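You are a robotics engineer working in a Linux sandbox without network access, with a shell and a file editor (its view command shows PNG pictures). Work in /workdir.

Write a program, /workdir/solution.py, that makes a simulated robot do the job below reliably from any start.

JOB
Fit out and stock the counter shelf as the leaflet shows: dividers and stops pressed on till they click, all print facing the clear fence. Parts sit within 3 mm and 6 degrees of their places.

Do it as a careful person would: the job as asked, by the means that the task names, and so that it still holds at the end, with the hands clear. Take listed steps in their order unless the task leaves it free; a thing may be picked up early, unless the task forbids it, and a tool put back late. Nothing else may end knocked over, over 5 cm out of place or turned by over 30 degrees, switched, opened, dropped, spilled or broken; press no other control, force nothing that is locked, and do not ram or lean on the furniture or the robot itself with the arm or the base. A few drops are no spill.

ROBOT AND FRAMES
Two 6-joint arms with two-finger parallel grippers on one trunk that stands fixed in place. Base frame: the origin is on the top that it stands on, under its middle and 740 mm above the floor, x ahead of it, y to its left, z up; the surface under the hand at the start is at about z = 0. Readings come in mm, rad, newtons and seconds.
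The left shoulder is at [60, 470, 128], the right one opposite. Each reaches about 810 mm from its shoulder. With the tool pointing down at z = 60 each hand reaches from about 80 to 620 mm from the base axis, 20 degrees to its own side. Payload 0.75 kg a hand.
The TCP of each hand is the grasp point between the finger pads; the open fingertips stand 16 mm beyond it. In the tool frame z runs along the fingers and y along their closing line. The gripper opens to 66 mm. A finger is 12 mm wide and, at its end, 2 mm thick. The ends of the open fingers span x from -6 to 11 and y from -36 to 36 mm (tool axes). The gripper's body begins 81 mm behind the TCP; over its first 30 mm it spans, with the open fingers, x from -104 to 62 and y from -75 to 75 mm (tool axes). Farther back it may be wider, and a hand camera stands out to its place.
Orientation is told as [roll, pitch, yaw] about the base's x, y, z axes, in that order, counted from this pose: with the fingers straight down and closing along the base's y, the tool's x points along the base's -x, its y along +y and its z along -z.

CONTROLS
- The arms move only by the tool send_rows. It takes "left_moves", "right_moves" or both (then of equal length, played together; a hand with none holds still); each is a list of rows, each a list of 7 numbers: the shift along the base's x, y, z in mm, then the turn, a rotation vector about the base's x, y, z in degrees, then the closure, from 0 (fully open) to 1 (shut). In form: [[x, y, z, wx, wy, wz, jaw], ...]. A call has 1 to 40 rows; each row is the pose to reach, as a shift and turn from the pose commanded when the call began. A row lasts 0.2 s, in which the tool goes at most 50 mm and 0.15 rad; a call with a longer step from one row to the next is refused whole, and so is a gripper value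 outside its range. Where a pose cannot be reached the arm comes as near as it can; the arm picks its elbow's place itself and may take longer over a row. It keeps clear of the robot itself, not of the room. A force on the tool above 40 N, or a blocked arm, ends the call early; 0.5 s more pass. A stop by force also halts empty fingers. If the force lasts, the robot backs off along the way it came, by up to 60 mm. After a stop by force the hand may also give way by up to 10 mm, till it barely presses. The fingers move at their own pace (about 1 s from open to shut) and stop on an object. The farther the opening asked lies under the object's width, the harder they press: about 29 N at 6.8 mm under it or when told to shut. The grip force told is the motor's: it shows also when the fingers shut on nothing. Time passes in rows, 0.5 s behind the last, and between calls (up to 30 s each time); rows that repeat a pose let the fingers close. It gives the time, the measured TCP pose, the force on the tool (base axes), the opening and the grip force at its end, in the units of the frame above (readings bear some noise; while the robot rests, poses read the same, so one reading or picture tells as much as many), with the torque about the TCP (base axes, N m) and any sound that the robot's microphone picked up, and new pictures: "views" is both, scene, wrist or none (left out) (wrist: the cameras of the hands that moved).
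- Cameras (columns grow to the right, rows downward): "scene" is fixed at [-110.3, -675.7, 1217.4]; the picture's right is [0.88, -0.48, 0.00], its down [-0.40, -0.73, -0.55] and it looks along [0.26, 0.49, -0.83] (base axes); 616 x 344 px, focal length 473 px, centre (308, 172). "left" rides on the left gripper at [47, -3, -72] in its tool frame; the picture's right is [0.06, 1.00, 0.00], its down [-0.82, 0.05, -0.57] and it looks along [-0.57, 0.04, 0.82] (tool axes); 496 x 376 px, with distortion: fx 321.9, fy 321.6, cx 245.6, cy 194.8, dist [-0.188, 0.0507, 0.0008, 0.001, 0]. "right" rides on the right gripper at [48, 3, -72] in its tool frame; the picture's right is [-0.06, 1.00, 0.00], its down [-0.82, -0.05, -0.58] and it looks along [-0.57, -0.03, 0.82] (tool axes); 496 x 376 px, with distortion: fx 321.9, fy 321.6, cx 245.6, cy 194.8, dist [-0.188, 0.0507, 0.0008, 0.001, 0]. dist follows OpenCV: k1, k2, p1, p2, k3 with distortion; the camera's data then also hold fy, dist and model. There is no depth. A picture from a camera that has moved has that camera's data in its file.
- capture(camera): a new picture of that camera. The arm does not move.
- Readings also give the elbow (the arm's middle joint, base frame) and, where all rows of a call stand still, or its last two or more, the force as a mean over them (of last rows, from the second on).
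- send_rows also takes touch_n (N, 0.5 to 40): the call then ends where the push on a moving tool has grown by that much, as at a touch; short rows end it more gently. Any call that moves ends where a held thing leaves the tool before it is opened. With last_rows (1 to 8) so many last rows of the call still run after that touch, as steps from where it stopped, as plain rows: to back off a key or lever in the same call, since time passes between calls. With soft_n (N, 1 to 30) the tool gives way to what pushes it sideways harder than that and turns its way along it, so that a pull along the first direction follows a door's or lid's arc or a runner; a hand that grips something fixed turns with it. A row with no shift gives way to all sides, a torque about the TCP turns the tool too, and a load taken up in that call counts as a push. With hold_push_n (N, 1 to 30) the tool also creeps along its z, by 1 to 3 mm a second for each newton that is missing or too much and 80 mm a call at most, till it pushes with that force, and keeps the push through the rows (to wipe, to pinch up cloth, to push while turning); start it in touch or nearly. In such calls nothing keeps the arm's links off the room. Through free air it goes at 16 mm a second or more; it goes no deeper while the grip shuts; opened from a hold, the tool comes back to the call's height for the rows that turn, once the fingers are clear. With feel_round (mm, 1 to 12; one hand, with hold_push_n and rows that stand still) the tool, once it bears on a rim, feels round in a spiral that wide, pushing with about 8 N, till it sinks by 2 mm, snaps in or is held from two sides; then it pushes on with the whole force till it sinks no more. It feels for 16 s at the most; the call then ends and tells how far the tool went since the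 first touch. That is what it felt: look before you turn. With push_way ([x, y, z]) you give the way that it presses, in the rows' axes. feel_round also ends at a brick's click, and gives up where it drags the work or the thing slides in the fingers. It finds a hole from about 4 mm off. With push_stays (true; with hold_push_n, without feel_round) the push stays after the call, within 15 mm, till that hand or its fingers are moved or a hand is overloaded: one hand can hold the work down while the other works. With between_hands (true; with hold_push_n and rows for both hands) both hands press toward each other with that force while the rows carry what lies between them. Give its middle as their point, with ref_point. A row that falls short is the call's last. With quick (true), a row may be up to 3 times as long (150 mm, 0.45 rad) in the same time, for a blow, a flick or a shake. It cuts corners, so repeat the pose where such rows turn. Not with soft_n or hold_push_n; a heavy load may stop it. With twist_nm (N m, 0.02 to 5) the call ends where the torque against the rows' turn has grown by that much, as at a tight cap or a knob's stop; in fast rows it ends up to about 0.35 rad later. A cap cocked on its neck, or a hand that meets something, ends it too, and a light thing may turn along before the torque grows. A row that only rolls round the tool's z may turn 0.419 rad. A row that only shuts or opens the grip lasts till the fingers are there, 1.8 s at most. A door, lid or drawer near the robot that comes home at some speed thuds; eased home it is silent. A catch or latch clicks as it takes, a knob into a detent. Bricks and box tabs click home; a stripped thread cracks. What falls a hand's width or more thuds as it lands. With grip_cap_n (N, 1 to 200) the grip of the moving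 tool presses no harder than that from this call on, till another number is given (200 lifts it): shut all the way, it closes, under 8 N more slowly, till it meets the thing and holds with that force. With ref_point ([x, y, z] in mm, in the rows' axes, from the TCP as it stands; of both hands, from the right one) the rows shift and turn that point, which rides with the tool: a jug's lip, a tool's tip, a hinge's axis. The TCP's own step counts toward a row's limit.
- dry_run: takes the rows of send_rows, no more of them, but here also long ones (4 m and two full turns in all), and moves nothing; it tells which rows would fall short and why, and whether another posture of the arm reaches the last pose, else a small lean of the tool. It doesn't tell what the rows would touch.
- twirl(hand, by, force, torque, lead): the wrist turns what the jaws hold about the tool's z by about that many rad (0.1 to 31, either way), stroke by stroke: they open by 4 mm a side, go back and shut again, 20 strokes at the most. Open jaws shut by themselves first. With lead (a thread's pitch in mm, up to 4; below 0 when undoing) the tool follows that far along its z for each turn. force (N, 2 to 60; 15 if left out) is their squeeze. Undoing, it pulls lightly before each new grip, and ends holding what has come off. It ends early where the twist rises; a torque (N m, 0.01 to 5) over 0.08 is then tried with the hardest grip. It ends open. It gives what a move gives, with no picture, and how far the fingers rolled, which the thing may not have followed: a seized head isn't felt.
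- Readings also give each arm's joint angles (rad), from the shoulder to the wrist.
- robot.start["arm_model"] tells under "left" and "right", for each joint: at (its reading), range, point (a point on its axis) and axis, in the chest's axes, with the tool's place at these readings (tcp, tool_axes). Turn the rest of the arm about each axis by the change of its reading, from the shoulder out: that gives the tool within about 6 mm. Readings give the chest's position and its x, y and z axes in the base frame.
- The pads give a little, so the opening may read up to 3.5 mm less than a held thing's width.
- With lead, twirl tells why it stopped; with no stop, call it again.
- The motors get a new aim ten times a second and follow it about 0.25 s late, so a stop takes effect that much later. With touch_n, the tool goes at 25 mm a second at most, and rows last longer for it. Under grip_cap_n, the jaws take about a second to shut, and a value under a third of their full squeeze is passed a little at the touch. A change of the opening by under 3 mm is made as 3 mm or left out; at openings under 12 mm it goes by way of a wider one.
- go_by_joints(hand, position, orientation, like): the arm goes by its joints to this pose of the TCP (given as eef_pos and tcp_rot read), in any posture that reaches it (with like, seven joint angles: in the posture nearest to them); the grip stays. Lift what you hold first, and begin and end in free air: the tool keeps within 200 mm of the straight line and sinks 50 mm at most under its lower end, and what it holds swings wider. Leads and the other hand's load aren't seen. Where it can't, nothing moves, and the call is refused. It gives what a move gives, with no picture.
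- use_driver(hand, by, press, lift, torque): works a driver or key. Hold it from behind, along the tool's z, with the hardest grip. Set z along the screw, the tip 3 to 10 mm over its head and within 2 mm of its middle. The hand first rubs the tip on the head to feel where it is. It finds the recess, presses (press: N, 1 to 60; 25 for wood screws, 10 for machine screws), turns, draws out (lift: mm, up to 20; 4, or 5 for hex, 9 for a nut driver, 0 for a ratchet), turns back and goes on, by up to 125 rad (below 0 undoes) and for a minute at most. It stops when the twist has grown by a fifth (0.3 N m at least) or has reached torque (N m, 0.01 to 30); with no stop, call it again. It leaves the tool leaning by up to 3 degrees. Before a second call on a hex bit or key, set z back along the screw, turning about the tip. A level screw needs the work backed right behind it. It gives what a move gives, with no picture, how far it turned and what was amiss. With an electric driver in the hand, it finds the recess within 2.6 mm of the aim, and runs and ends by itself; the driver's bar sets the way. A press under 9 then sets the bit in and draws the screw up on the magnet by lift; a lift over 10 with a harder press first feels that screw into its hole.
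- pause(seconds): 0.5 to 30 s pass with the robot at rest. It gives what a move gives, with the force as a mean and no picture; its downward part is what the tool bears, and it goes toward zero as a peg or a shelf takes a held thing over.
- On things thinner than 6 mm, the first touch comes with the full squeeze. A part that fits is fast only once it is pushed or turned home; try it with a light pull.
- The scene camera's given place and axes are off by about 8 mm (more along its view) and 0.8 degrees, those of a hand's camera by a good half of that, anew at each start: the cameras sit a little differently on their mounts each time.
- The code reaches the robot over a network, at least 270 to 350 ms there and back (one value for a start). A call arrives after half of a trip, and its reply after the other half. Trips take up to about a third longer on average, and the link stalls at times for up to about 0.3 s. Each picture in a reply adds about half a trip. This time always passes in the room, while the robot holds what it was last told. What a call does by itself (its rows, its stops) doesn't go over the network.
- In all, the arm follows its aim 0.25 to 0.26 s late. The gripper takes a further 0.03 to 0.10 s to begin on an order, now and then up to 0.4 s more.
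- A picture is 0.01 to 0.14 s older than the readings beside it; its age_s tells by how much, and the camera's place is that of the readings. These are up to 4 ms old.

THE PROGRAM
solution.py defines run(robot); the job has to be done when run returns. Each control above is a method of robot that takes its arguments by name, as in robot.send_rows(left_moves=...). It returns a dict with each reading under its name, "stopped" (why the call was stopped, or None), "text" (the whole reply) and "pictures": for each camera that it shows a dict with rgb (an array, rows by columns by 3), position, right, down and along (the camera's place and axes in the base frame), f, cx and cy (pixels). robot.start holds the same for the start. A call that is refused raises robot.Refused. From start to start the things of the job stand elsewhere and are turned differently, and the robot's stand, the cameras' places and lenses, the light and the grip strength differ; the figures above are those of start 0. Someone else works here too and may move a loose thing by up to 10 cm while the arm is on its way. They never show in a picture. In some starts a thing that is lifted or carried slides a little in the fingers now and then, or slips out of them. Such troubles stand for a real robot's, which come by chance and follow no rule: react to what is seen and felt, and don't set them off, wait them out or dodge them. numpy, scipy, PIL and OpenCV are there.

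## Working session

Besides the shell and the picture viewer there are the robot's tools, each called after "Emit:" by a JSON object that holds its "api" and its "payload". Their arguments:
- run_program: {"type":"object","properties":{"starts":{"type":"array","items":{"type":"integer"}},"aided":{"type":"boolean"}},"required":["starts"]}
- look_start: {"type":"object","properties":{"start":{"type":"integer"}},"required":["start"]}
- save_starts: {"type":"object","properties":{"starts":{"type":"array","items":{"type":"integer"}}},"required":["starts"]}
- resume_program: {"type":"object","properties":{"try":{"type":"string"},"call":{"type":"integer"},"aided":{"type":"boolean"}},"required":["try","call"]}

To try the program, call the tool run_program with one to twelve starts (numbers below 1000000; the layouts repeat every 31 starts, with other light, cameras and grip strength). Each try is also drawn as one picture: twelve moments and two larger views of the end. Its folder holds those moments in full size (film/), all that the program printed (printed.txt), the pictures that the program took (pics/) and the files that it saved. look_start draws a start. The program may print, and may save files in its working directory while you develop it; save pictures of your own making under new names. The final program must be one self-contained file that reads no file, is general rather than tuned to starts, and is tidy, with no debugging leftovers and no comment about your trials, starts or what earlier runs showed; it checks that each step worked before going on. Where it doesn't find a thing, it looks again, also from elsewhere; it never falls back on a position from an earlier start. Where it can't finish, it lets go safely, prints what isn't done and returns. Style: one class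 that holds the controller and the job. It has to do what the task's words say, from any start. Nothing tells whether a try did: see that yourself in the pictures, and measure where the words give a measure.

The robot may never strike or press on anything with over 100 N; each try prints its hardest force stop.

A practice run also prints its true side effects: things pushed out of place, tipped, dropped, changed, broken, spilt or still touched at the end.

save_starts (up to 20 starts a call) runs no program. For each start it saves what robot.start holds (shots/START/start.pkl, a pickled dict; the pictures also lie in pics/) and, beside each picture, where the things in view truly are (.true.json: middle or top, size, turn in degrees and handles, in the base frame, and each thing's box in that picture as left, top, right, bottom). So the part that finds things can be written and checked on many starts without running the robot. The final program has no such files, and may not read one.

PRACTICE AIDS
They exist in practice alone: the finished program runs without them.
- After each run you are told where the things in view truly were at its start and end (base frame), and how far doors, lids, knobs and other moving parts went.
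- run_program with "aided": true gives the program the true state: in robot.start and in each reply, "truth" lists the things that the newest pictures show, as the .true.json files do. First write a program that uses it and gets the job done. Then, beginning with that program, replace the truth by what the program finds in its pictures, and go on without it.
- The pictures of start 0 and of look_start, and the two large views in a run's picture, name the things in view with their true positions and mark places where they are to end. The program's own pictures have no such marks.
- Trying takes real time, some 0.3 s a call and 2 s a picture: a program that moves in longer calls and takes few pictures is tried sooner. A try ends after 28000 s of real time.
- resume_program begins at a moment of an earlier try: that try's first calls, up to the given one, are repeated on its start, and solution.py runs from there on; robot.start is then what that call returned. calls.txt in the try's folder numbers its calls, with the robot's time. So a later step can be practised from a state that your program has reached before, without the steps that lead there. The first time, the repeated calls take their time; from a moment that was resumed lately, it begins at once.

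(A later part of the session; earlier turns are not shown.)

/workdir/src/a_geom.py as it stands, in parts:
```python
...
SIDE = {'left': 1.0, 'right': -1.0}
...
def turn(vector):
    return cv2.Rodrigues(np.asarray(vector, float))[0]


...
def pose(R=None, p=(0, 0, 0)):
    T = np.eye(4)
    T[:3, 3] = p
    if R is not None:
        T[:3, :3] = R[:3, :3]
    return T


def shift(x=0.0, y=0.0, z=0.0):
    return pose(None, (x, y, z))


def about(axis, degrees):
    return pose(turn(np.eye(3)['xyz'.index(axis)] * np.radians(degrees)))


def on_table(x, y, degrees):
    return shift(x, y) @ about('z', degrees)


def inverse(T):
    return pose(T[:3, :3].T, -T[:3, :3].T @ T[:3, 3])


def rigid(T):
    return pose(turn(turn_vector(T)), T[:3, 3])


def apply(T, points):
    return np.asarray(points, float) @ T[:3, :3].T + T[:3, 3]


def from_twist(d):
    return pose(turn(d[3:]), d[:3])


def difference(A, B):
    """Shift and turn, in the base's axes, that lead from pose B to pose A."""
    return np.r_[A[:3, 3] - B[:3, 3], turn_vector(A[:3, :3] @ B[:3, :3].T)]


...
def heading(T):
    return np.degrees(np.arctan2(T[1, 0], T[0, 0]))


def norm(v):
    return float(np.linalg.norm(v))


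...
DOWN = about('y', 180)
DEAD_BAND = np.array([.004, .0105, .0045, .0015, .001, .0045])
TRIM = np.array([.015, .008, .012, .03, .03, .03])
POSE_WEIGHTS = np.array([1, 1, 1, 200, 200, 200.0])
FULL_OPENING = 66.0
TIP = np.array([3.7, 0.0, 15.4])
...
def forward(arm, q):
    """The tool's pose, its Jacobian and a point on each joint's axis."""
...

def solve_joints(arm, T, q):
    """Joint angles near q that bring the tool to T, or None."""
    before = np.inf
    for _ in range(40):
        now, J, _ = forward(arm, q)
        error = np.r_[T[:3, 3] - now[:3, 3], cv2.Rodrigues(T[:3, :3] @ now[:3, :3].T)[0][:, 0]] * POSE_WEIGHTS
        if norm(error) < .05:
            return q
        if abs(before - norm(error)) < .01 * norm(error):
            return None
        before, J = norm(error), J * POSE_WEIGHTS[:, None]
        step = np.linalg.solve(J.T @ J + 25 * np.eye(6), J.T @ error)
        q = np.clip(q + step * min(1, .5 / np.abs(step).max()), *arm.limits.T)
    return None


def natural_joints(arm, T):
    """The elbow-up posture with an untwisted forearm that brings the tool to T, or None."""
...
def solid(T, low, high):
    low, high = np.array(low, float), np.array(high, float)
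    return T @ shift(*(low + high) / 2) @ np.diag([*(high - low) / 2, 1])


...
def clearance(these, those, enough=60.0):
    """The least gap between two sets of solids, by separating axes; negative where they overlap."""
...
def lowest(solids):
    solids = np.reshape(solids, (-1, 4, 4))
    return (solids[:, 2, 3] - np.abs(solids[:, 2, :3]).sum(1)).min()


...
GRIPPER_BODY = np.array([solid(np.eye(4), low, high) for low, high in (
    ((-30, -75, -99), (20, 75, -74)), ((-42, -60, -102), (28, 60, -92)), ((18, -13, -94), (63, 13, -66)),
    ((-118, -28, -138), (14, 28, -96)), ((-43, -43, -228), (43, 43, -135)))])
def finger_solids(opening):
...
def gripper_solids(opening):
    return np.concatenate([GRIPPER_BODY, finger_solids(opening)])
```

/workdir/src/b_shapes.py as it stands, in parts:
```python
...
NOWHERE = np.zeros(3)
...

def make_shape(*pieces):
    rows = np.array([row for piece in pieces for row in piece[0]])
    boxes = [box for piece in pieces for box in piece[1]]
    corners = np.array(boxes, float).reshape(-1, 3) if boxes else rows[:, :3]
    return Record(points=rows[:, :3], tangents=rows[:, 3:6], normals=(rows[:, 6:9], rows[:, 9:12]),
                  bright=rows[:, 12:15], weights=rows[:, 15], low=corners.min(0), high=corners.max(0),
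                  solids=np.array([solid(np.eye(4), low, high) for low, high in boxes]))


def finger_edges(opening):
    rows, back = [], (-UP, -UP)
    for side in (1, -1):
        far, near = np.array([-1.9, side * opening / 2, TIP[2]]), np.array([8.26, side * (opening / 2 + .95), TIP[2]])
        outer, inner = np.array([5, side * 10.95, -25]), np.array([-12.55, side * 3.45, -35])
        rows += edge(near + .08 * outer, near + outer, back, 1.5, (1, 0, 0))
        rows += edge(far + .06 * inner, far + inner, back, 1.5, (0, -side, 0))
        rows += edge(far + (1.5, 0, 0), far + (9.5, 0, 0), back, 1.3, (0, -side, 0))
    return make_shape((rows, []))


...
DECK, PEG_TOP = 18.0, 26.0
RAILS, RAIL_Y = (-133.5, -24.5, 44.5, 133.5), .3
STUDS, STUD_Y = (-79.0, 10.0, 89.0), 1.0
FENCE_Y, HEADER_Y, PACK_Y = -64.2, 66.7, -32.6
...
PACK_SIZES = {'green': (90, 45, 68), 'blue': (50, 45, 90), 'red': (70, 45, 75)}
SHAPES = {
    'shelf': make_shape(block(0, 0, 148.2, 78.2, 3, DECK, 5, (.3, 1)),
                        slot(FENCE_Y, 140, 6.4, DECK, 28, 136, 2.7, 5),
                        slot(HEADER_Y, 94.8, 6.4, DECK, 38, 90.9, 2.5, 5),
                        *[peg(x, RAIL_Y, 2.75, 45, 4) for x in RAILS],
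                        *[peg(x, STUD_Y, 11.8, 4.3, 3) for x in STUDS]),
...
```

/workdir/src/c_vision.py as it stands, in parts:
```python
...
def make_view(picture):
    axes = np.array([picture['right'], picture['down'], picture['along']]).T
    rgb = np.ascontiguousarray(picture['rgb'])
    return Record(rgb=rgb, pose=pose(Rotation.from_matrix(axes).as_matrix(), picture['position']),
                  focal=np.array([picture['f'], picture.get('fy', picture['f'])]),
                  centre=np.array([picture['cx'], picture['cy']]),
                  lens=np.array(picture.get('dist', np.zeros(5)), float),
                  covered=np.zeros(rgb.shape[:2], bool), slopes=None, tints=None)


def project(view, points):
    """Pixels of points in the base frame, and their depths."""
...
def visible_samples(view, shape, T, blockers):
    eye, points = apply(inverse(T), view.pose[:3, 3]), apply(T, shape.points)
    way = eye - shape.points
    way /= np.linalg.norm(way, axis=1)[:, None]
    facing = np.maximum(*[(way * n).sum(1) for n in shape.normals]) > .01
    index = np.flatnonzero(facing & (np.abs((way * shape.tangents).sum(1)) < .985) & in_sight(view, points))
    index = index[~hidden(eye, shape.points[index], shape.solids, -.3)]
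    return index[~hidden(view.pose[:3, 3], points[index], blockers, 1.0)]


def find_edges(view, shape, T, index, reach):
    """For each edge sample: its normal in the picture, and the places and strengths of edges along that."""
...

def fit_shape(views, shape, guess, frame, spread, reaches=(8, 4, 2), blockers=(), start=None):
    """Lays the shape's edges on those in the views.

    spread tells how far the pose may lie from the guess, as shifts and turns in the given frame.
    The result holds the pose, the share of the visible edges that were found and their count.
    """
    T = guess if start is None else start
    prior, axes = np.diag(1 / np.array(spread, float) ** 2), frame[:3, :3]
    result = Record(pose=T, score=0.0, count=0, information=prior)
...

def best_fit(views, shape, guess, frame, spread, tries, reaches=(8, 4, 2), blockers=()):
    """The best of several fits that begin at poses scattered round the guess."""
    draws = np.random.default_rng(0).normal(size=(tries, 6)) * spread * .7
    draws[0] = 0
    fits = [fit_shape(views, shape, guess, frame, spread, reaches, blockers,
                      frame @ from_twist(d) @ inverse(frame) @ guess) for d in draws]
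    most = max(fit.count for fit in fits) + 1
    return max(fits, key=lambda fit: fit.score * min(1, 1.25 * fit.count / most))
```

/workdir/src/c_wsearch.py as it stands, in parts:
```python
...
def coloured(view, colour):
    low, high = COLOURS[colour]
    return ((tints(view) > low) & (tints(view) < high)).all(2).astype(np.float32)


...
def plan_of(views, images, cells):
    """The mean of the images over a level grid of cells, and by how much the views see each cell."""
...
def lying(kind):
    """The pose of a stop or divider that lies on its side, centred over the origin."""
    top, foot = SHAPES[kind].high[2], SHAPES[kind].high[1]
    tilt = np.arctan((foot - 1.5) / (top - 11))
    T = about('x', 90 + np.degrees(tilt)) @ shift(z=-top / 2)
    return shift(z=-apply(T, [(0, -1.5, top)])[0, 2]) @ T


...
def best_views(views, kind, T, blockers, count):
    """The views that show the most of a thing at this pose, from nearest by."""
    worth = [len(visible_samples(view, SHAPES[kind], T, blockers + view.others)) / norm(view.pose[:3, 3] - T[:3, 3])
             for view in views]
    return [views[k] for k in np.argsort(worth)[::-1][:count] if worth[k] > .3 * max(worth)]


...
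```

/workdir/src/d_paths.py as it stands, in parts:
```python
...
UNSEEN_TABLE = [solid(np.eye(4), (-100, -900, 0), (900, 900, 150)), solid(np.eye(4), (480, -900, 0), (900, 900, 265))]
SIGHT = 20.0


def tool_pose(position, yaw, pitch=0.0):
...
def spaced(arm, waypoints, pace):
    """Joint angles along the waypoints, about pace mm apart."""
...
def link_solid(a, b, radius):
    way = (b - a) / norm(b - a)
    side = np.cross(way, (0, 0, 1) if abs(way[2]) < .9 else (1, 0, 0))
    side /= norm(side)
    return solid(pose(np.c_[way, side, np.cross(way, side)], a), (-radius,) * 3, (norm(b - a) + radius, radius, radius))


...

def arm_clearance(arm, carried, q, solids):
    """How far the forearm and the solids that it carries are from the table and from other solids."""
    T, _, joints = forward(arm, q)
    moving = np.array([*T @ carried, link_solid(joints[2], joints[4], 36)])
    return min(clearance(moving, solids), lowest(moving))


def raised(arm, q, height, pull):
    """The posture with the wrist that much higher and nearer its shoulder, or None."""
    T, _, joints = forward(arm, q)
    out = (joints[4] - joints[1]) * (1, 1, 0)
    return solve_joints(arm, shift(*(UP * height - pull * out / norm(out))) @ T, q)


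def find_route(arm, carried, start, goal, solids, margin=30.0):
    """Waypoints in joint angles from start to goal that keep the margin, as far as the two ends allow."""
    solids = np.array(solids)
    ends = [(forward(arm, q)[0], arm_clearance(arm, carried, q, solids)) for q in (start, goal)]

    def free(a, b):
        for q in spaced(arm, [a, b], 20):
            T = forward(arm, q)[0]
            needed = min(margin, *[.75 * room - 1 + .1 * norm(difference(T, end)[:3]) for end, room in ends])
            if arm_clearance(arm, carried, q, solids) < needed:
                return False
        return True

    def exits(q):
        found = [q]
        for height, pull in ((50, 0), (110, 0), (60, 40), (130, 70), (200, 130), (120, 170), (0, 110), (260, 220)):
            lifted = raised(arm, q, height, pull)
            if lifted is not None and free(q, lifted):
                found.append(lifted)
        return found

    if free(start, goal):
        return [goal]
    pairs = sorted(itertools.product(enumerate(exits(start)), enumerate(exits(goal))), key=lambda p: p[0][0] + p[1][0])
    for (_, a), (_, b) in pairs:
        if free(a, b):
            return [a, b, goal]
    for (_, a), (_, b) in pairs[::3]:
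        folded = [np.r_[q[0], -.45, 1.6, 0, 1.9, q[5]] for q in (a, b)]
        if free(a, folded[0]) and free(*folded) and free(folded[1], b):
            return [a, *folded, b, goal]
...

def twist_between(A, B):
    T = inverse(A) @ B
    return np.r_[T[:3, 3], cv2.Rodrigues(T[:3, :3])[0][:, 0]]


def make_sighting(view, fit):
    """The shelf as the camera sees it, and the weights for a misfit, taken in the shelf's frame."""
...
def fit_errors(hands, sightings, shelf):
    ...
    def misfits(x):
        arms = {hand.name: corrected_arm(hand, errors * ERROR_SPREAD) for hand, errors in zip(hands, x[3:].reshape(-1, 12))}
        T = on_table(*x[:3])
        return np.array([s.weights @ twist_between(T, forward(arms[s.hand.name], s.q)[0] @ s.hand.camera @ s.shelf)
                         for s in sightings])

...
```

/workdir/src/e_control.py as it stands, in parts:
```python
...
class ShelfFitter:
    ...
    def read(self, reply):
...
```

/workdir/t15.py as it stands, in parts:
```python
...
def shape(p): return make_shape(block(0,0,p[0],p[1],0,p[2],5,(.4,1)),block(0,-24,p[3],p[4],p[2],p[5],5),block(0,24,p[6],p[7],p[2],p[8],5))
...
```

```bash
cd /workdir && python3 - <<'E'
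s=open('src/a_geom.py').read()
s=s.replace("TRIM = np","STIFFNESS = np.array([90, 320, 280, 45, 98, 40.0])\nTRIM = np")
s=s.replace('''def norm(v):
    return float(np.linalg.norm(v))
''','''def levelled(T):
    return on_table(*T[:2, 3], heading(T))


def norm(v):
    return float(np.linalg.norm(v))


def unit(v):
    return v / norm(v)


def require(condition, trouble):
    if not condition:
        raise RuntimeError(trouble)
''')
s=s.replace('''def solve_joints(arm''','''def jacobian_at(arm, q, point):
    """The Jacobian of a point that is given in the tool's frame."""
    T, J, _ = forward(arm, q)
    return np.vstack([J[:3] + np.cross(J[3:].T, T[:3, :3] @ point).T, J[3:]])


def solve_joints(arm''')
open('src/a_geom.py','w').write(s)

s=open('src/b_shapes.py').read()
s=s.replace('''        far, near = np.array([-1.9, side * opening / 2, TIP[2]]), np.array([8.26, side * (opening / 2 + .95), TIP[2]])''','''        far, near = np.array([[-1.9, side * (opening / 2 + .55), TIP[2]], [8.26, side * (opening / 2 + 1.5), TIP[2]]])''')
a=s.index('def make_shape'); b=s.index('def finger_edges')
s=s[:a]+'''def shape_from(rows, solids):
    corners = np.vstack([apply(box, [(-1, -1, -1), (1, 1, 1)]) for box in solids] or [rows[:, :3]])
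    return Record(rows=rows, points=rows[:, :3], tangents=rows[:, 3:6], normals=(rows[:, 6:9], rows[:, 9:12]),
                  bright=rows[:, 12:15], weights=rows[:, 15], solids=np.array(solids),
                  low=corners.min(0), high=corners.max(0), middle=(corners.min(0) + corners.max(0)) / 2)


def make_shape(*pieces):
    return shape_from(np.array([row for piece in pieces for row in piece[0]]),
                      [solid(np.eye(4), *box) for piece in pieces for box in piece[1]])


def joined(shape, part, T):
    """The shape with a part added at this pose."""
    vectors = part.rows[:, 3:15].reshape(-1, 4, 3) @ T[:3, :3].T
    rows = np.c_[apply(T, part.points), vectors.reshape(-1, 12), part.weights / 2]
    return shape_from(np.vstack([shape.rows, rows]), [*shape.solids, *T @ part.solids])


'''+s[b:]
open('src/b_shapes.py','w').write(s)

s=open('src/c_vision.py').read()
s=s.replace("covered=np.zeros(rgb.shape[:2], bool), slopes=None","covered=np.zeros(rgb.shape[:2], bool), others=[], slopes=None")
s=s.replace("points[index], blockers, 1.0)]","points[index], [*blockers, *view.others], 1.0)]")
a=s.index('def fit_shape'); b=s.index('def best_fit')
s=s[:a]+'''def edge_terms(view, shape, T, edges, frame, width):
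    """Normal equations for a move of the shape, in the given frame, onto the edges; and the weight found and sought."""
    index, across, places, strength = edges
    points, axes, weights = apply(T, shape.points[index]), frame[:3, :3], shape.weights[index]
    here = (project(view, points + np.vstack([NOWHERE, .05 * axes.T])[:, None])[0] * across).sum(2)
    slope = (here[1:] - here[0]).T / .05
    J = np.c_[slope, np.cross((points - frame[:3, 3]) @ axes, slope)]
    gaps = places - here[0][:, None]
    likely = strength * np.exp(-.5 * (gaps / width) ** 2)
    mass = likely.sum(1)
    weighted = J.T * (.3 * weights * mass / (mass + .15) / width ** 2)
    found = weights @ (strength * np.exp(-.5 * (gaps / .8) ** 2)).max(1)
    return weighted @ J, weighted @ ((likely * gaps).sum(1) / (mass + 1e-9)), found, weights.sum()


def edges_of(view, shape, T, reach, blockers):
    index = visible_samples(view, shape, T, blockers)
    return (index, *find_edges(view, shape, T, index, reach)) if len(index) > 3 else None


def widths(reach):
    return np.geomspace(.6 * reach, max(.25 * reach, .5), 4)


def twist_in(frame, T, guess):
    """The move, in the given frame, that leads from the guess to T."""
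    change = inverse(frame) @ T @ inverse(guess) @ frame
    return np.r_[change[:3, 3], cv2.Rodrigues(change[:3, :3])[0][:, 0]]


def twisted(frame, twist, T):
    return frame @ from_twist(twist) @ inverse(frame) @ T


def fit_shape(views, shape, guess, frame, spread, reaches=(8, 4, 2), blockers=(), start=None):
    """Lays the shape's edges on those in the views.

    spread tells how far the pose may lie from the guess, as shifts and turns in the given frame.
    The result holds the pose, the share of the visible edges that were found and their count.
    """
    T, prior = guess if start is None else start, np.diag(1 / np.array(spread, float) ** 2)
    result = Record(pose=T, score=0.0, count=0, information=prior)
    for reach in reaches:
        seen = [(view, edges) for view in views if (edges := edges_of(view, shape, T, reach, blockers))]
        if not seen:
            return result
        for width in widths(reach):
            H, g, found, sought = map(sum, zip(*[edge_terms(view, shape, T, edges, frame, width) for view, edges in seen]))
            T = twisted(frame, np.linalg.solve(H + prior, g - prior @ twist_in(frame, T, guess)), T)
        result = Record(pose=rigid(T), score=found / sought, count=sum(len(edges[0]) for _, edges in seen),
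                        information=H + prior)
    return result


def fit_together(own, witness, bodies, frame, spread):
    """Refines the bodies (shape, pose, guess, spread, blockers) and the witness's pose, which has this spread."""
    movers = [*bodies, witness]
    prior = np.diag(1 / np.r_[np.ravel([body.spread for body in bodies]), spread] ** 2)
    blocks = np.eye(len(prior)).reshape(len(movers), 6, -1)
    for reach in (3, 2):
        seen = [(view, body, block - (view is witness) * blocks[-1], edges)
                for body, block in zip(bodies, blocks) for view in (own, witness)
                if (edges := edges_of(view, body.shape, body.pose, reach, body.blockers))]
        for width in widths(reach):
            H, g = prior.copy(), -prior @ np.ravel([twist_in(frame, mover.pose, mover.guess) for mover in movers])
            for view, body, block, edges in seen:
                terms = edge_terms(view, body.shape, body.pose, edges, frame, width)
                H, g = H + block.T @ terms[0] @ block, g + block.T @ terms[1]
            for mover, twist in zip(movers, np.linalg.solve(H, g).reshape(-1, 6)):
                mover.pose = rigid(twisted(frame, twist, mover.pose))


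'''+s[b:]
s=s.replace('''    fits = [fit_shape(views, shape, guess, frame, spread, reaches, blockers,
                      frame @ from_twist(d) @ inverse(frame) @ guess) for d in draws]''','''    fits = [fit_shape(views, shape, guess, frame, spread, reaches, blockers, twisted(frame, d, guess)) for d in draws]''')
open('src/c_vision.py','w').write(s)

s=open('src/c_wsearch.py').read()
s=s.replace("SHAPES[kind], T, blockers + view.others))","SHAPES[kind], T, blockers))")
s+='''

def bare_table(views, cells):
    """How surely each cell shows the bare table."""
    return plan_of(views, [coloured(view, 'table') for view in views], cells)[0]
'''
open('src/c_wsearch.py','w').write(s)

s=open('src/d_paths.py').read()
s=s.replace("SIGHT = 20.0\n","SIGHT = 20.0\nFLOOR = 88.0\n")
a=s.index('def arm_clearance'); b=s.index('def raised')
s=s[:a]+'''def arm_room(arm, carried, q, solids):
    """The tool's pose, and how far the forearm and what it carries are from the solids and from the table."""
    T, _, joints = forward(arm, q)
    moving = np.array([*T @ carried, link_solid(joints[2], joints[4], 36)])
    return Record(pose=T, gap=clearance(moving, solids), height=lowest(moving))


'''+s[b:]
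a=s.index('def find_route'); b=s.index("    if free(start, goal):")
s=s[:a]+'''def find_route(arm, carried, start, goal, solids, margin=30.0):
    """Waypoints in joint angles from start to goal that keep the margin and the floor, as far as the two ends allow."""
    solids = np.array(solids)
    ends = [arm_room(arm, carried, q, solids) for q in (start, goal)]

    def free(a, b):
        for q in spaced(arm, [a, b], 20):
            room, gap, height = arm_room(arm, carried, q, solids), margin, FLOOR
            for end in ends:
                way = difference(room.pose, end.pose)
                gap = min(gap, min(end.gap, .75 * end.gap) - 1.5 + .1 * norm(way[:3]))
                height = min(height, end.height - 3 + 2 * max(0, norm(way[:2]) + 100 * norm(way[3:]) - 15))
            if room.gap < gap or room.height < height:
                return False
        return True

    def exits(q):
        lifted = [raised(arm, q, height, pull) for height, pull in
                  ((50, 0), (100, 0), (60, 40), (150, 0), (130, 70), (200, 130), (120, 170), (0, 110), (260, 220))]
        backed = solve_joints(arm, forward(arm, q)[0] @ shift(z=-90), q)
        return [q] + [end for end in (*lifted[:2], backed, *lifted[2:]) if end is not None and free(q, end)]

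'''+s[b:]
s=s.replace('''def twist_between(A, B):
    T = inverse(A) @ B
    return np.r_[T[:3, 3], cv2.Rodrigues(T[:3, :3])[0][:, 0]]


''','')
s=s.replace("s.weights @ twist_between(T, forward(arms[s.hand.name], s.q)[0] @ s.hand.camera @ s.shelf)","s.weights @ twist_in(T, forward(arms[s.hand.name], s.q)[0] @ s.hand.camera @ s.shelf, T)")
open('src/d_paths.py','w').write(s)
E
cat > src/d_plan.py <<'E'


# ---------------------------------------------------------------- grasps

# Where each part belongs, in the shelf's frame and in the leaflet's order.
PLACES = {
    'stop': [shift(x, STUD_Y, DECK) for x in STUDS],
    'divider': [shift(x, RAIL_Y, DECK) @ about('z', 90) for x in RAILS],
    'fence': [shift(0, FENCE_Y, DECK)],
    **{kind: [shift(x, PACK_Y, DECK)] for kind, x in zip(PACK_SIZES, STUDS)},
    'header': [shift(0, HEADER_Y, DECK)],
}
PRINTED, CLICKING, PANELS = (*PACK_SIZES, 'header'), ('stop', 'divider'), ('fence', 'header')

# For a part that stands: the fingertips' height on it and their places along it, the tool's greatest lean,
# the play on each side as they come down, and the height over its seat at which it enters its place.
HOLDS = {
    'stop': Record(height=22, along=(0,), lean=30, play=9, entry=8),
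    'divider': Record(height=35, along=(0, 38), lean=35, play=9, entry=8),
    'fence': Record(height=23.5, along=(0, 30, 55, 65, 75, 85, 95, 105), lean=40, play=6, entry=10),
    'header': Record(height=112, along=(0, 20, 40, 60), lean=35, play=10, entry=20),
    'green': Record(height=47, along=(0, 12, 25), lean=50, play=10.5, entry=55),
    'blue': Record(height=68, along=(0, 8), lean=50, play=10.5, entry=55),
    'red': Record(height=54, along=(0, 10, 18), lean=50, play=10.5, entry=55),
}
RISE = 40.0
SPARE_TRAVEL = np.array([.005, .05, .03, .05, .04, .1])


def make_grasp(tips, lean, width, play, cost):
    """A grasp whose fingertips lie at the pose tips, in the part's frame, and close along its y."""
    return Record(pose=tips @ about('y', lean) @ DOWN @ shift(*-TIP), tips=tips[:3, 3], width=width,
                  opening=min(width + 2 * play, FULL_OPENING), cost=cost + (lean / 15) ** 2)


def standing_grasps(kind):
    hold, (a, b, _) = HOLDS[kind], SHAPES[kind].high
    places, leans = {side * x for x in hold.along for side in (1, -1)}, range(-hold.lean, hold.lean + 1, 5)
    ways = [(yaw, 2 * b if kind in PACK_SIZES else 3.5) for yaw in (0, 180)]
    grasps = [make_grasp(about('z', yaw) @ shift(x, 0, hold.height), lean, width, hold.play, (3 * x / a) ** 2)
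              for (yaw, width), x, lean in itertools.product(ways, places, leans)]
    grasps = [grasp for grasp in grasps if clearance(grasp.pose @ GRIPPER_BODY, SHAPES[kind].solids) > 8]
    return sorted(grasps, key=lambda grasp: grasp.cost)


def lying_grasps():
    """Grasps across the foot of a stop that lies on its side."""
    T = lying('stop')
    foot = apply(T, (0, 0, 7))
    grasps = [make_grasp(inverse(T) @ shift(0, foot[1], 3.5 + 5.5 * np.sin(np.radians(abs(lean)))) @ about('z', yaw)
                         @ about('x', skew), lean, 32, 9, (skew / 5) ** 2)
              for yaw in (90, 270) for lean in range(-40, 41, 5) for skew in (0, 5, -5, 10, -10)]
    return sorted(grasps, key=lambda grasp: grasp.cost)


STANDING_GRASPS = {kind: standing_grasps(kind) for kind in HOLDS}
LYING_GRASPS = {'stop': lying_grasps()}


def stands(T):
    return T[2, 2] > .9


def grasps_at(kind, T):
    return STANDING_GRASPS[kind] if stands(T) else LYING_GRASPS.get(kind, [])


def reaches(arm, T, opening, solids, rise=RISE, room=2.5):
    """Whether the tool can come straight down to this pose from that much higher."""
    q = natural_joints(arm, T)
    if q is None or np.min([q - arm.limits[:, 0], arm.limits[:, 1] - q] - SPARE_TRAVEL) < 0:
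        return False
    lifts = np.array([shift(z=z) @ T for z in (0, rise / 2, rise)])[:, None]
    body = arm_room(arm, GRIPPER_BODY, q, solids)
    return (body.gap > 2 * room and body.height > 15 and clearance(lifts @ GRIPPER_BODY, solids) > 2 * room
            and clearance(lifts @ finger_solids(opening), solids) > room
            and solve_joints(arm, shift(z=rise) @ T, q) is not None)


def pinched(in_hand, grasp):
    """The part's pose in the hand once the shut fingers have squared and centred it."""
    way = in_hand[:3, :3] @ np.round(grasp.pose[:3, 1])
    tips = apply(in_hand, grasp.tips)
    return rigid(shift(tips[0], 0, tips[2]) @ pose(turn(np.cross(way, (0, 1, 0)))) @ shift(*-tips) @ in_hand)


def find_meeting(giver, taker, solids):
    """A pose in the air at which a part can pass from one hold (hand and grasp) to the other, or None."""
    holds = (giver, taker)
    own, other = [hold.grasp.pose @ gripper_solids(hold.grasp.opening) for hold in holds]
    apart = [taker.grasp.pose @ shift(z=-back) @ gripper_solids(taker.grasp.opening) for back in (0, RISE)]
    if clearance(apart, own) < 5 or clearance(own[:len(GRIPPER_BODY)], other) < 15:
        return None
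    tips = (giver.grasp.tips + taker.grasp.tips) / 2
    wrists = [apply(hold.grasp.pose, (0, 0, -200)) - tips for hold in holds]
    across = unit(wrists[0] - wrists[1]) * SIDE[giver.hand.name]
    ahead = unit(np.cross(across, wrists[0] + wrists[1]))
    upright = inverse(pose(np.c_[ahead, across, np.cross(ahead, across)], tips))
    for (x, y, z), yaw, pitch in MEETINGS:
        T = shift(x, y, z) @ about('z', yaw) @ about('y', pitch) @ upright
        postures = [natural_joints(hold.hand.arm, T @ hold.grasp.pose) for hold in holds]
        if all(q is not None and np.min([q - hold.hand.arm.limits[:, 0], hold.hand.arm.limits[:, 1] - q]) > .1
               and solve_joints(hold.hand.arm, T @ hold.grasp.pose @ shift(z=-2 * RISE), q) is not None
               and (room := arm_room(hold.hand.arm, gripper_solids(hold.grasp.opening), q, solids)).gap > 40
               and room.height > FLOOR for hold, q in zip(holds, postures)):
            return T
    return None


MEETINGS = [((x, y, z), yaw, pitch) for z in (135, 190, 290) for yaw in (0, 25, -25) for pitch in (0, -20)
            for x in (300, 370, 230) for y in (0, 60, -60)]


# ---------------------------------------------------------------- where to look from

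SURVEY = [(240, -30, 0), (450, -8, 0), (450, 22, 0), (240, 25, 0), (320, -15, -150), (330, 40, -70), (450, 48, 0),
          (460, 66, -70), (460, 72, 0), (430, 72, 85), (320, 50, 150), (240, 72, 35), (260, 62, 0)]
SECOND_SURVEY = [(340, -40, 50), (440, 5, 60), (340, 10, 0), (440, 35, -50), (440, 40, 130), (340, 55, 20),
                 (450, 70, 150), (340, 72, -110), (220, 45, 100), (220, 0, -90)]
SHELF_VIEWS = [(0, 42, 400), (35, 55, 330), (70, 65, 300), (130, 75, 290), (0, 70, 290), (-30, 50, 330),
               (-70, 60, 320), (-130, 75, 290)]
OUTLOOKS = list(itertools.product(range(0, 360, 20), ((70, 240), (50, 230), (32, 230), (60, 320), (40, 310), (25, 320),
                                                      (50, 420), (32, 420))))
ROUGH_VIEW = np.array([12, 12, 10, .045, .045, .05])
TRUE_VIEW = np.array([2.5, 2.5, 2.5, .008, .008, .008])
IN_HAND = np.array([4, .4, 4, .012, .08, .012])
FREE = (50, 50, 50, .3, .3, .3)
WIDE = (24, 12, 6, 3, 2)


def make_thing(kind, T):
    return Record(kind=kind, pose=T, in_hand=None, place=None, sure=kind not in PRINTED)
E
```

```text
(no output)
```

```bash
cd /workdir && ls . src dev && wc -l src/*.py && cat src/a_geom.py
```

```text
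.:
base.py
build.py
bundle.py
data.py
dev
mont.py
o0.txt
o1.txt
p1.pkl
p2.pkl
pf.pkl
pf2.pkl
pics
runs
shelf_fit.py
shelfposes.pkl
shots
solution.py
src
start0
t1.py
t10.py
t11.py
t12.py
t13.py
t14.py
t15.py
t16.py
t17.py
t18.py
t19.py
t2.py
t20.py
t21.py
t22.py
t3.py
t4.py
t5.py
t6.py
t7.py
t8.py
t9.py
v
view.py
vis.py
vis0.py

dev:
cal.py
grip.py
log.py
probe.py
survey.py
x1.py
x2.py
x3.py

src:
a_geom.py
b_shapes.py
c_vision.py
c_wsearch.py
d_paths.py
d_plan.py
e_control.py
  238 src/a_geom.py
  134 src/b_shapes.py
  184 src/c_vision.py
  192 src/c_wsearch.py
  151 src/d_paths.py
  132 src/d_plan.py
  213 src/e_control.py
 1244 total
"""Fits out and stocks the counter shelf as its leaflet shows.

Lengths are in mm, angles in rad unless they are named degrees; a pose is a 4 x 4 matrix.
"""
import itertools
from types import SimpleNamespace as Record

import cv2
import numpy as np
from scipy.optimize import least_squares
from scipy.spatial.transform import Rotation

HANDS = ('left', 'right')
OTHER = {'left': 'right', 'right': 'left'}
SIDE = {'left': 1.0, 'right': -1.0}


# ---------------------------------------------------------------- poses

def turn(vector):
    return cv2.Rodrigues(np.asarray(vector, float))[0]


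def turn_vector(R):
    return Rotation.from_matrix(R[:3, :3]).as_rotvec()


def pose(R=None, p=(0, 0, 0)):
    T = np.eye(4)
    T[:3, 3] = p
    if R is not None:
        T[:3, :3] = R[:3, :3]
    return T


def shift(x=0.0, y=0.0, z=0.0):
    return pose(None, (x, y, z))


def about(axis, degrees):
    return pose(turn(np.eye(3)['xyz'.index(axis)] * np.radians(degrees)))


def on_table(x, y, degrees):
    return shift(x, y) @ about('z', degrees)


def inverse(T):
    return pose(T[:3, :3].T, -T[:3, :3].T @ T[:3, 3])


def rigid(T):
    return pose(turn(turn_vector(T)), T[:3, 3])


def apply(T, points):
    return np.asarray(points, float) @ T[:3, :3].T + T[:3, 3]


def from_twist(d):
    return pose(turn(d[3:]), d[:3])


def difference(A, B):
    """Shift and turn, in the base's axes, that lead from pose B to pose A."""
    return np.r_[A[:3, 3] - B[:3, 3], turn_vector(A[:3, :3] @ B[:3, :3].T)]


def moved(T, d):
    return pose(turn(d[3:]) @ T[:3, :3], T[:3, 3] + d[:3])


def heading(T):
    return np.degrees(np.arctan2(T[1, 0], T[0, 0]))


def levelled(T):
    return on_table(*T[:2, 3], heading(T))


def norm(v):
    return float(np.linalg.norm(v))


def unit(v):
    return v / norm(v)


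def require(condition, trouble):
    if not condition:
        raise RuntimeError(trouble)


# ---------------------------------------------------------------- arms

JOINTS = [0, 1, 3, 4, 5, 6]
DOWN = about('y', 180)
DEAD_BAND = np.array([.004, .0105, .0045, .0015, .001, .0045])
STIFFNESS = np.array([90, 320, 280, 45, 98, 40.0])
TRIM = np.array([.015, .008, .012, .03, .03, .03])
POSE_WEIGHTS = np.array([1, 1, 1, 200, 200, 200.0])
FULL_OPENING = 66.0
TIP = np.array([3.7, 0.0, 15.4])


def make_arm(model, chest):
    axes = np.array(model['axis'])[JOINTS]
    tool = Rotation.from_matrix(np.array(model['tool_axes']).T).as_matrix()
    limits = np.array(model['range'])[JOINTS] + [.08, -.08]
    limits[0], limits[2, 0], limits[4, 0] = (-1.1, 1.325), .55, .15
    return Record(zero=np.array(model['at'])[JOINTS], limits=limits,
                  points=np.array(model['point'])[JOINTS] + chest,
                  axes=axes / np.linalg.norm(axes, axis=1)[:, None],
                  tool=pose(tool, np.array(model['tcp']) + chest))


def forward(arm, q):
    """The tool's pose, its Jacobian and a point on each joint's axis."""
    R, p, axes, points = np.eye(3), np.zeros(3), [], []
    for axis, point, angle in zip(arm.axes, arm.points, q - arm.zero):
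        axes.append(R @ axis)
        points.append(R @ point + p)
        R = R @ turn(axis * angle)
        p = points[-1] - R @ point
    T = pose(R, p) @ arm.tool
    axes, points = np.array(axes), np.array(points)
    return T, np.vstack([np.cross(axes, T[:3, 3] - points).T, axes.T]), points


def jacobian_at(arm, q, point):
    """The Jacobian of a point that is given in the tool's frame."""
    T, J, _ = forward(arm, q)
    return np.vstack([J[:3] + np.cross(J[3:].T, T[:3, :3] @ point).T, J[3:]])


def solve_joints(arm, T, q):
    """Joint angles near q that bring the tool to T, or None."""
    before = np.inf
    for _ in range(40):
        now, J, _ = forward(arm, q)
        error = np.r_[T[:3, 3] - now[:3, 3], cv2.Rodrigues(T[:3, :3] @ now[:3, :3].T)[0][:, 0]] * POSE_WEIGHTS
        if norm(error) < .05:
            return q
        if abs(before - norm(error)) < .01 * norm(error):
            return None
        before, J = norm(error), J * POSE_WEIGHTS[:, None]
        step = np.linalg.solve(J.T @ J + 25 * np.eye(6), J.T @ error)
        q = np.clip(q + step * min(1, .5 / np.abs(step).max()), *arm.limits.T)
    return None


def natural_joints(arm, T):
    """The elbow-up posture with an untwisted forearm that brings the tool to T, or None."""
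    wrist = T[:3, 3] - 200 * T[:3, 2] - arm.points[1]
    if not 170 < norm(wrist) < 606 or norm(wrist[:2]) < 140:
        return None
    bend = np.arccos(norm(wrist) / 606)
    q = np.array([np.arctan2(wrist[1], wrist[0]) * arm.axes[0, 2],
                  np.arccos(wrist[2] / norm(wrist)) - bend - .2, 2 * bend + .2, 0, 0, 0])
    q[4] = np.pi - q[1] - q[2]
    roll = forward(arm, q)[0][:3, :3].T @ T[:3, :3]
    q[5] = np.arctan2(roll[1, 0] - roll[0, 1], roll[0, 0] + roll[1, 1]) * (arm.axes[5] @ arm.tool[:3, 2])
    q = solve_joints(arm, T, np.clip(q, *arm.limits.T))
    return q if q is not None and abs(q[3]) < 1.45 else None


# ---------------------------------------------------------------- solids
# A solid is a box, held as the matrix that maps the cube from -1 to 1 onto it.

def solid(T, low, high):
    low, high = np.array(low, float), np.array(high, float)
    return T @ shift(*(low + high) / 2) @ np.diag([*(high - low) / 2, 1])


def box_parts(solids):
    """Middles, axes and half sizes."""
    solids = np.reshape(solids, (-1, 4, 4))
    half = np.linalg.norm(solids[:, :3, :3], axis=1)
    return solids[:, :3, 3], solids[:, :3, :3] / half[:, None], half


def clearance(these, those, enough=60.0):
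    """The least gap between two sets of solids, by separating axes; negative where they overlap."""
    (p, A, a), (q, B, b) = box_parts(these), box_parts(those)
    way = np.abs(np.einsum('ijk,jkl->ijl', p[:, None] - q, B)) - b
    i, j = np.nonzero(way.max(2) - np.linalg.norm(a, axis=1)[:, None] < enough)
    if len(i) == 0:
        return enough
    A, a, b = A[i].transpose(0, 2, 1), a[i, :, None], b[j, None, :]
    R, t = A @ B[j], A @ (q[j] - p[i])[..., None]
    S, one, two = np.abs(R), [1, 2, 0], [2, 0, 1]
    own = np.abs(t) - a - (S * b).sum(2, keepdims=True)
    other = np.abs((t * R).sum(1, keepdims=True)) - (S * a).sum(1, keepdims=True) - b
    crossed = (np.abs(t[:, two] * R[:, one] - t[:, one] * R[:, two]) - a[:, one] * S[:, two] - a[:, two] * S[:, one]
               - b[..., one] * S[..., two] - b[..., two] * S[..., one] - .01) / np.sqrt(np.maximum(1 - R * R, 1e-6))
    return min(enough, np.max([gaps.max((1, 2)) for gaps in (own, other, crossed)], 0).min())


def lowest(solids):
    solids = np.reshape(solids, (-1, 4, 4))
    return (solids[:, 2, 3] - np.abs(solids[:, 2, :3]).sum(1)).min()


def hidden(eye, points, solids, grow=0.0):
    """Which points the solids hide from the eye."""
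    out = np.zeros(len(points), bool)
    for middle, axes, half in zip(*box_parts(solids)):
        origin = (eye - middle) @ axes
        way = (points - eye) @ axes
        way[np.abs(way) < 1e-9] = 1e-9
        a, b = (-half - grow - origin) / way, (half + grow - origin) / way
        enter, leave = np.minimum(a, b).max(1), np.maximum(a, b).min(1)
        out |= (enter < leave) & (enter < 1) & (leave > 0)
    return out


def finger_section(z, opening):
    """Span in x, and inner and outer y, of a finger at the tool's z."""
    back = min(TIP[2] - z, 68)
    return -2 - .42 * back, 9.2 + .28 * back, opening / 2 + .05 * back, opening / 2 + 2 + .42 * back


GRIPPER_BODY = np.array([solid(np.eye(4), low, high) for low, high in (
    ((-30, -75, -99), (20, 75, -74)), ((-42, -60, -102), (28, 60, -92)), ((18, -13, -94), (63, 13, -66)),
    ((-118, -28, -138), (14, 28, -96)), ((-43, -43, -228), (43, 43, -135)))])


def finger_solids(opening):
    solids, levels = [], (TIP[2], 11, 5, -2, -12, -24, -38, -74)
    for z1, z0 in zip(levels, levels[1:]):
        x0, x1, _, outer = finger_section(z0, opening)
        inner = finger_section(z1, opening)[2]
        solids += [solid(np.eye(4), (x0, inner, z0), (x1, outer, z1)), solid(np.eye(4), (x0, -outer, z0), (x1, -inner, z1))]
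    return np.array(solids)


def gripper_solids(opening):
    return np.concatenate([GRIPPER_BODY, finger_solids(opening)])
```

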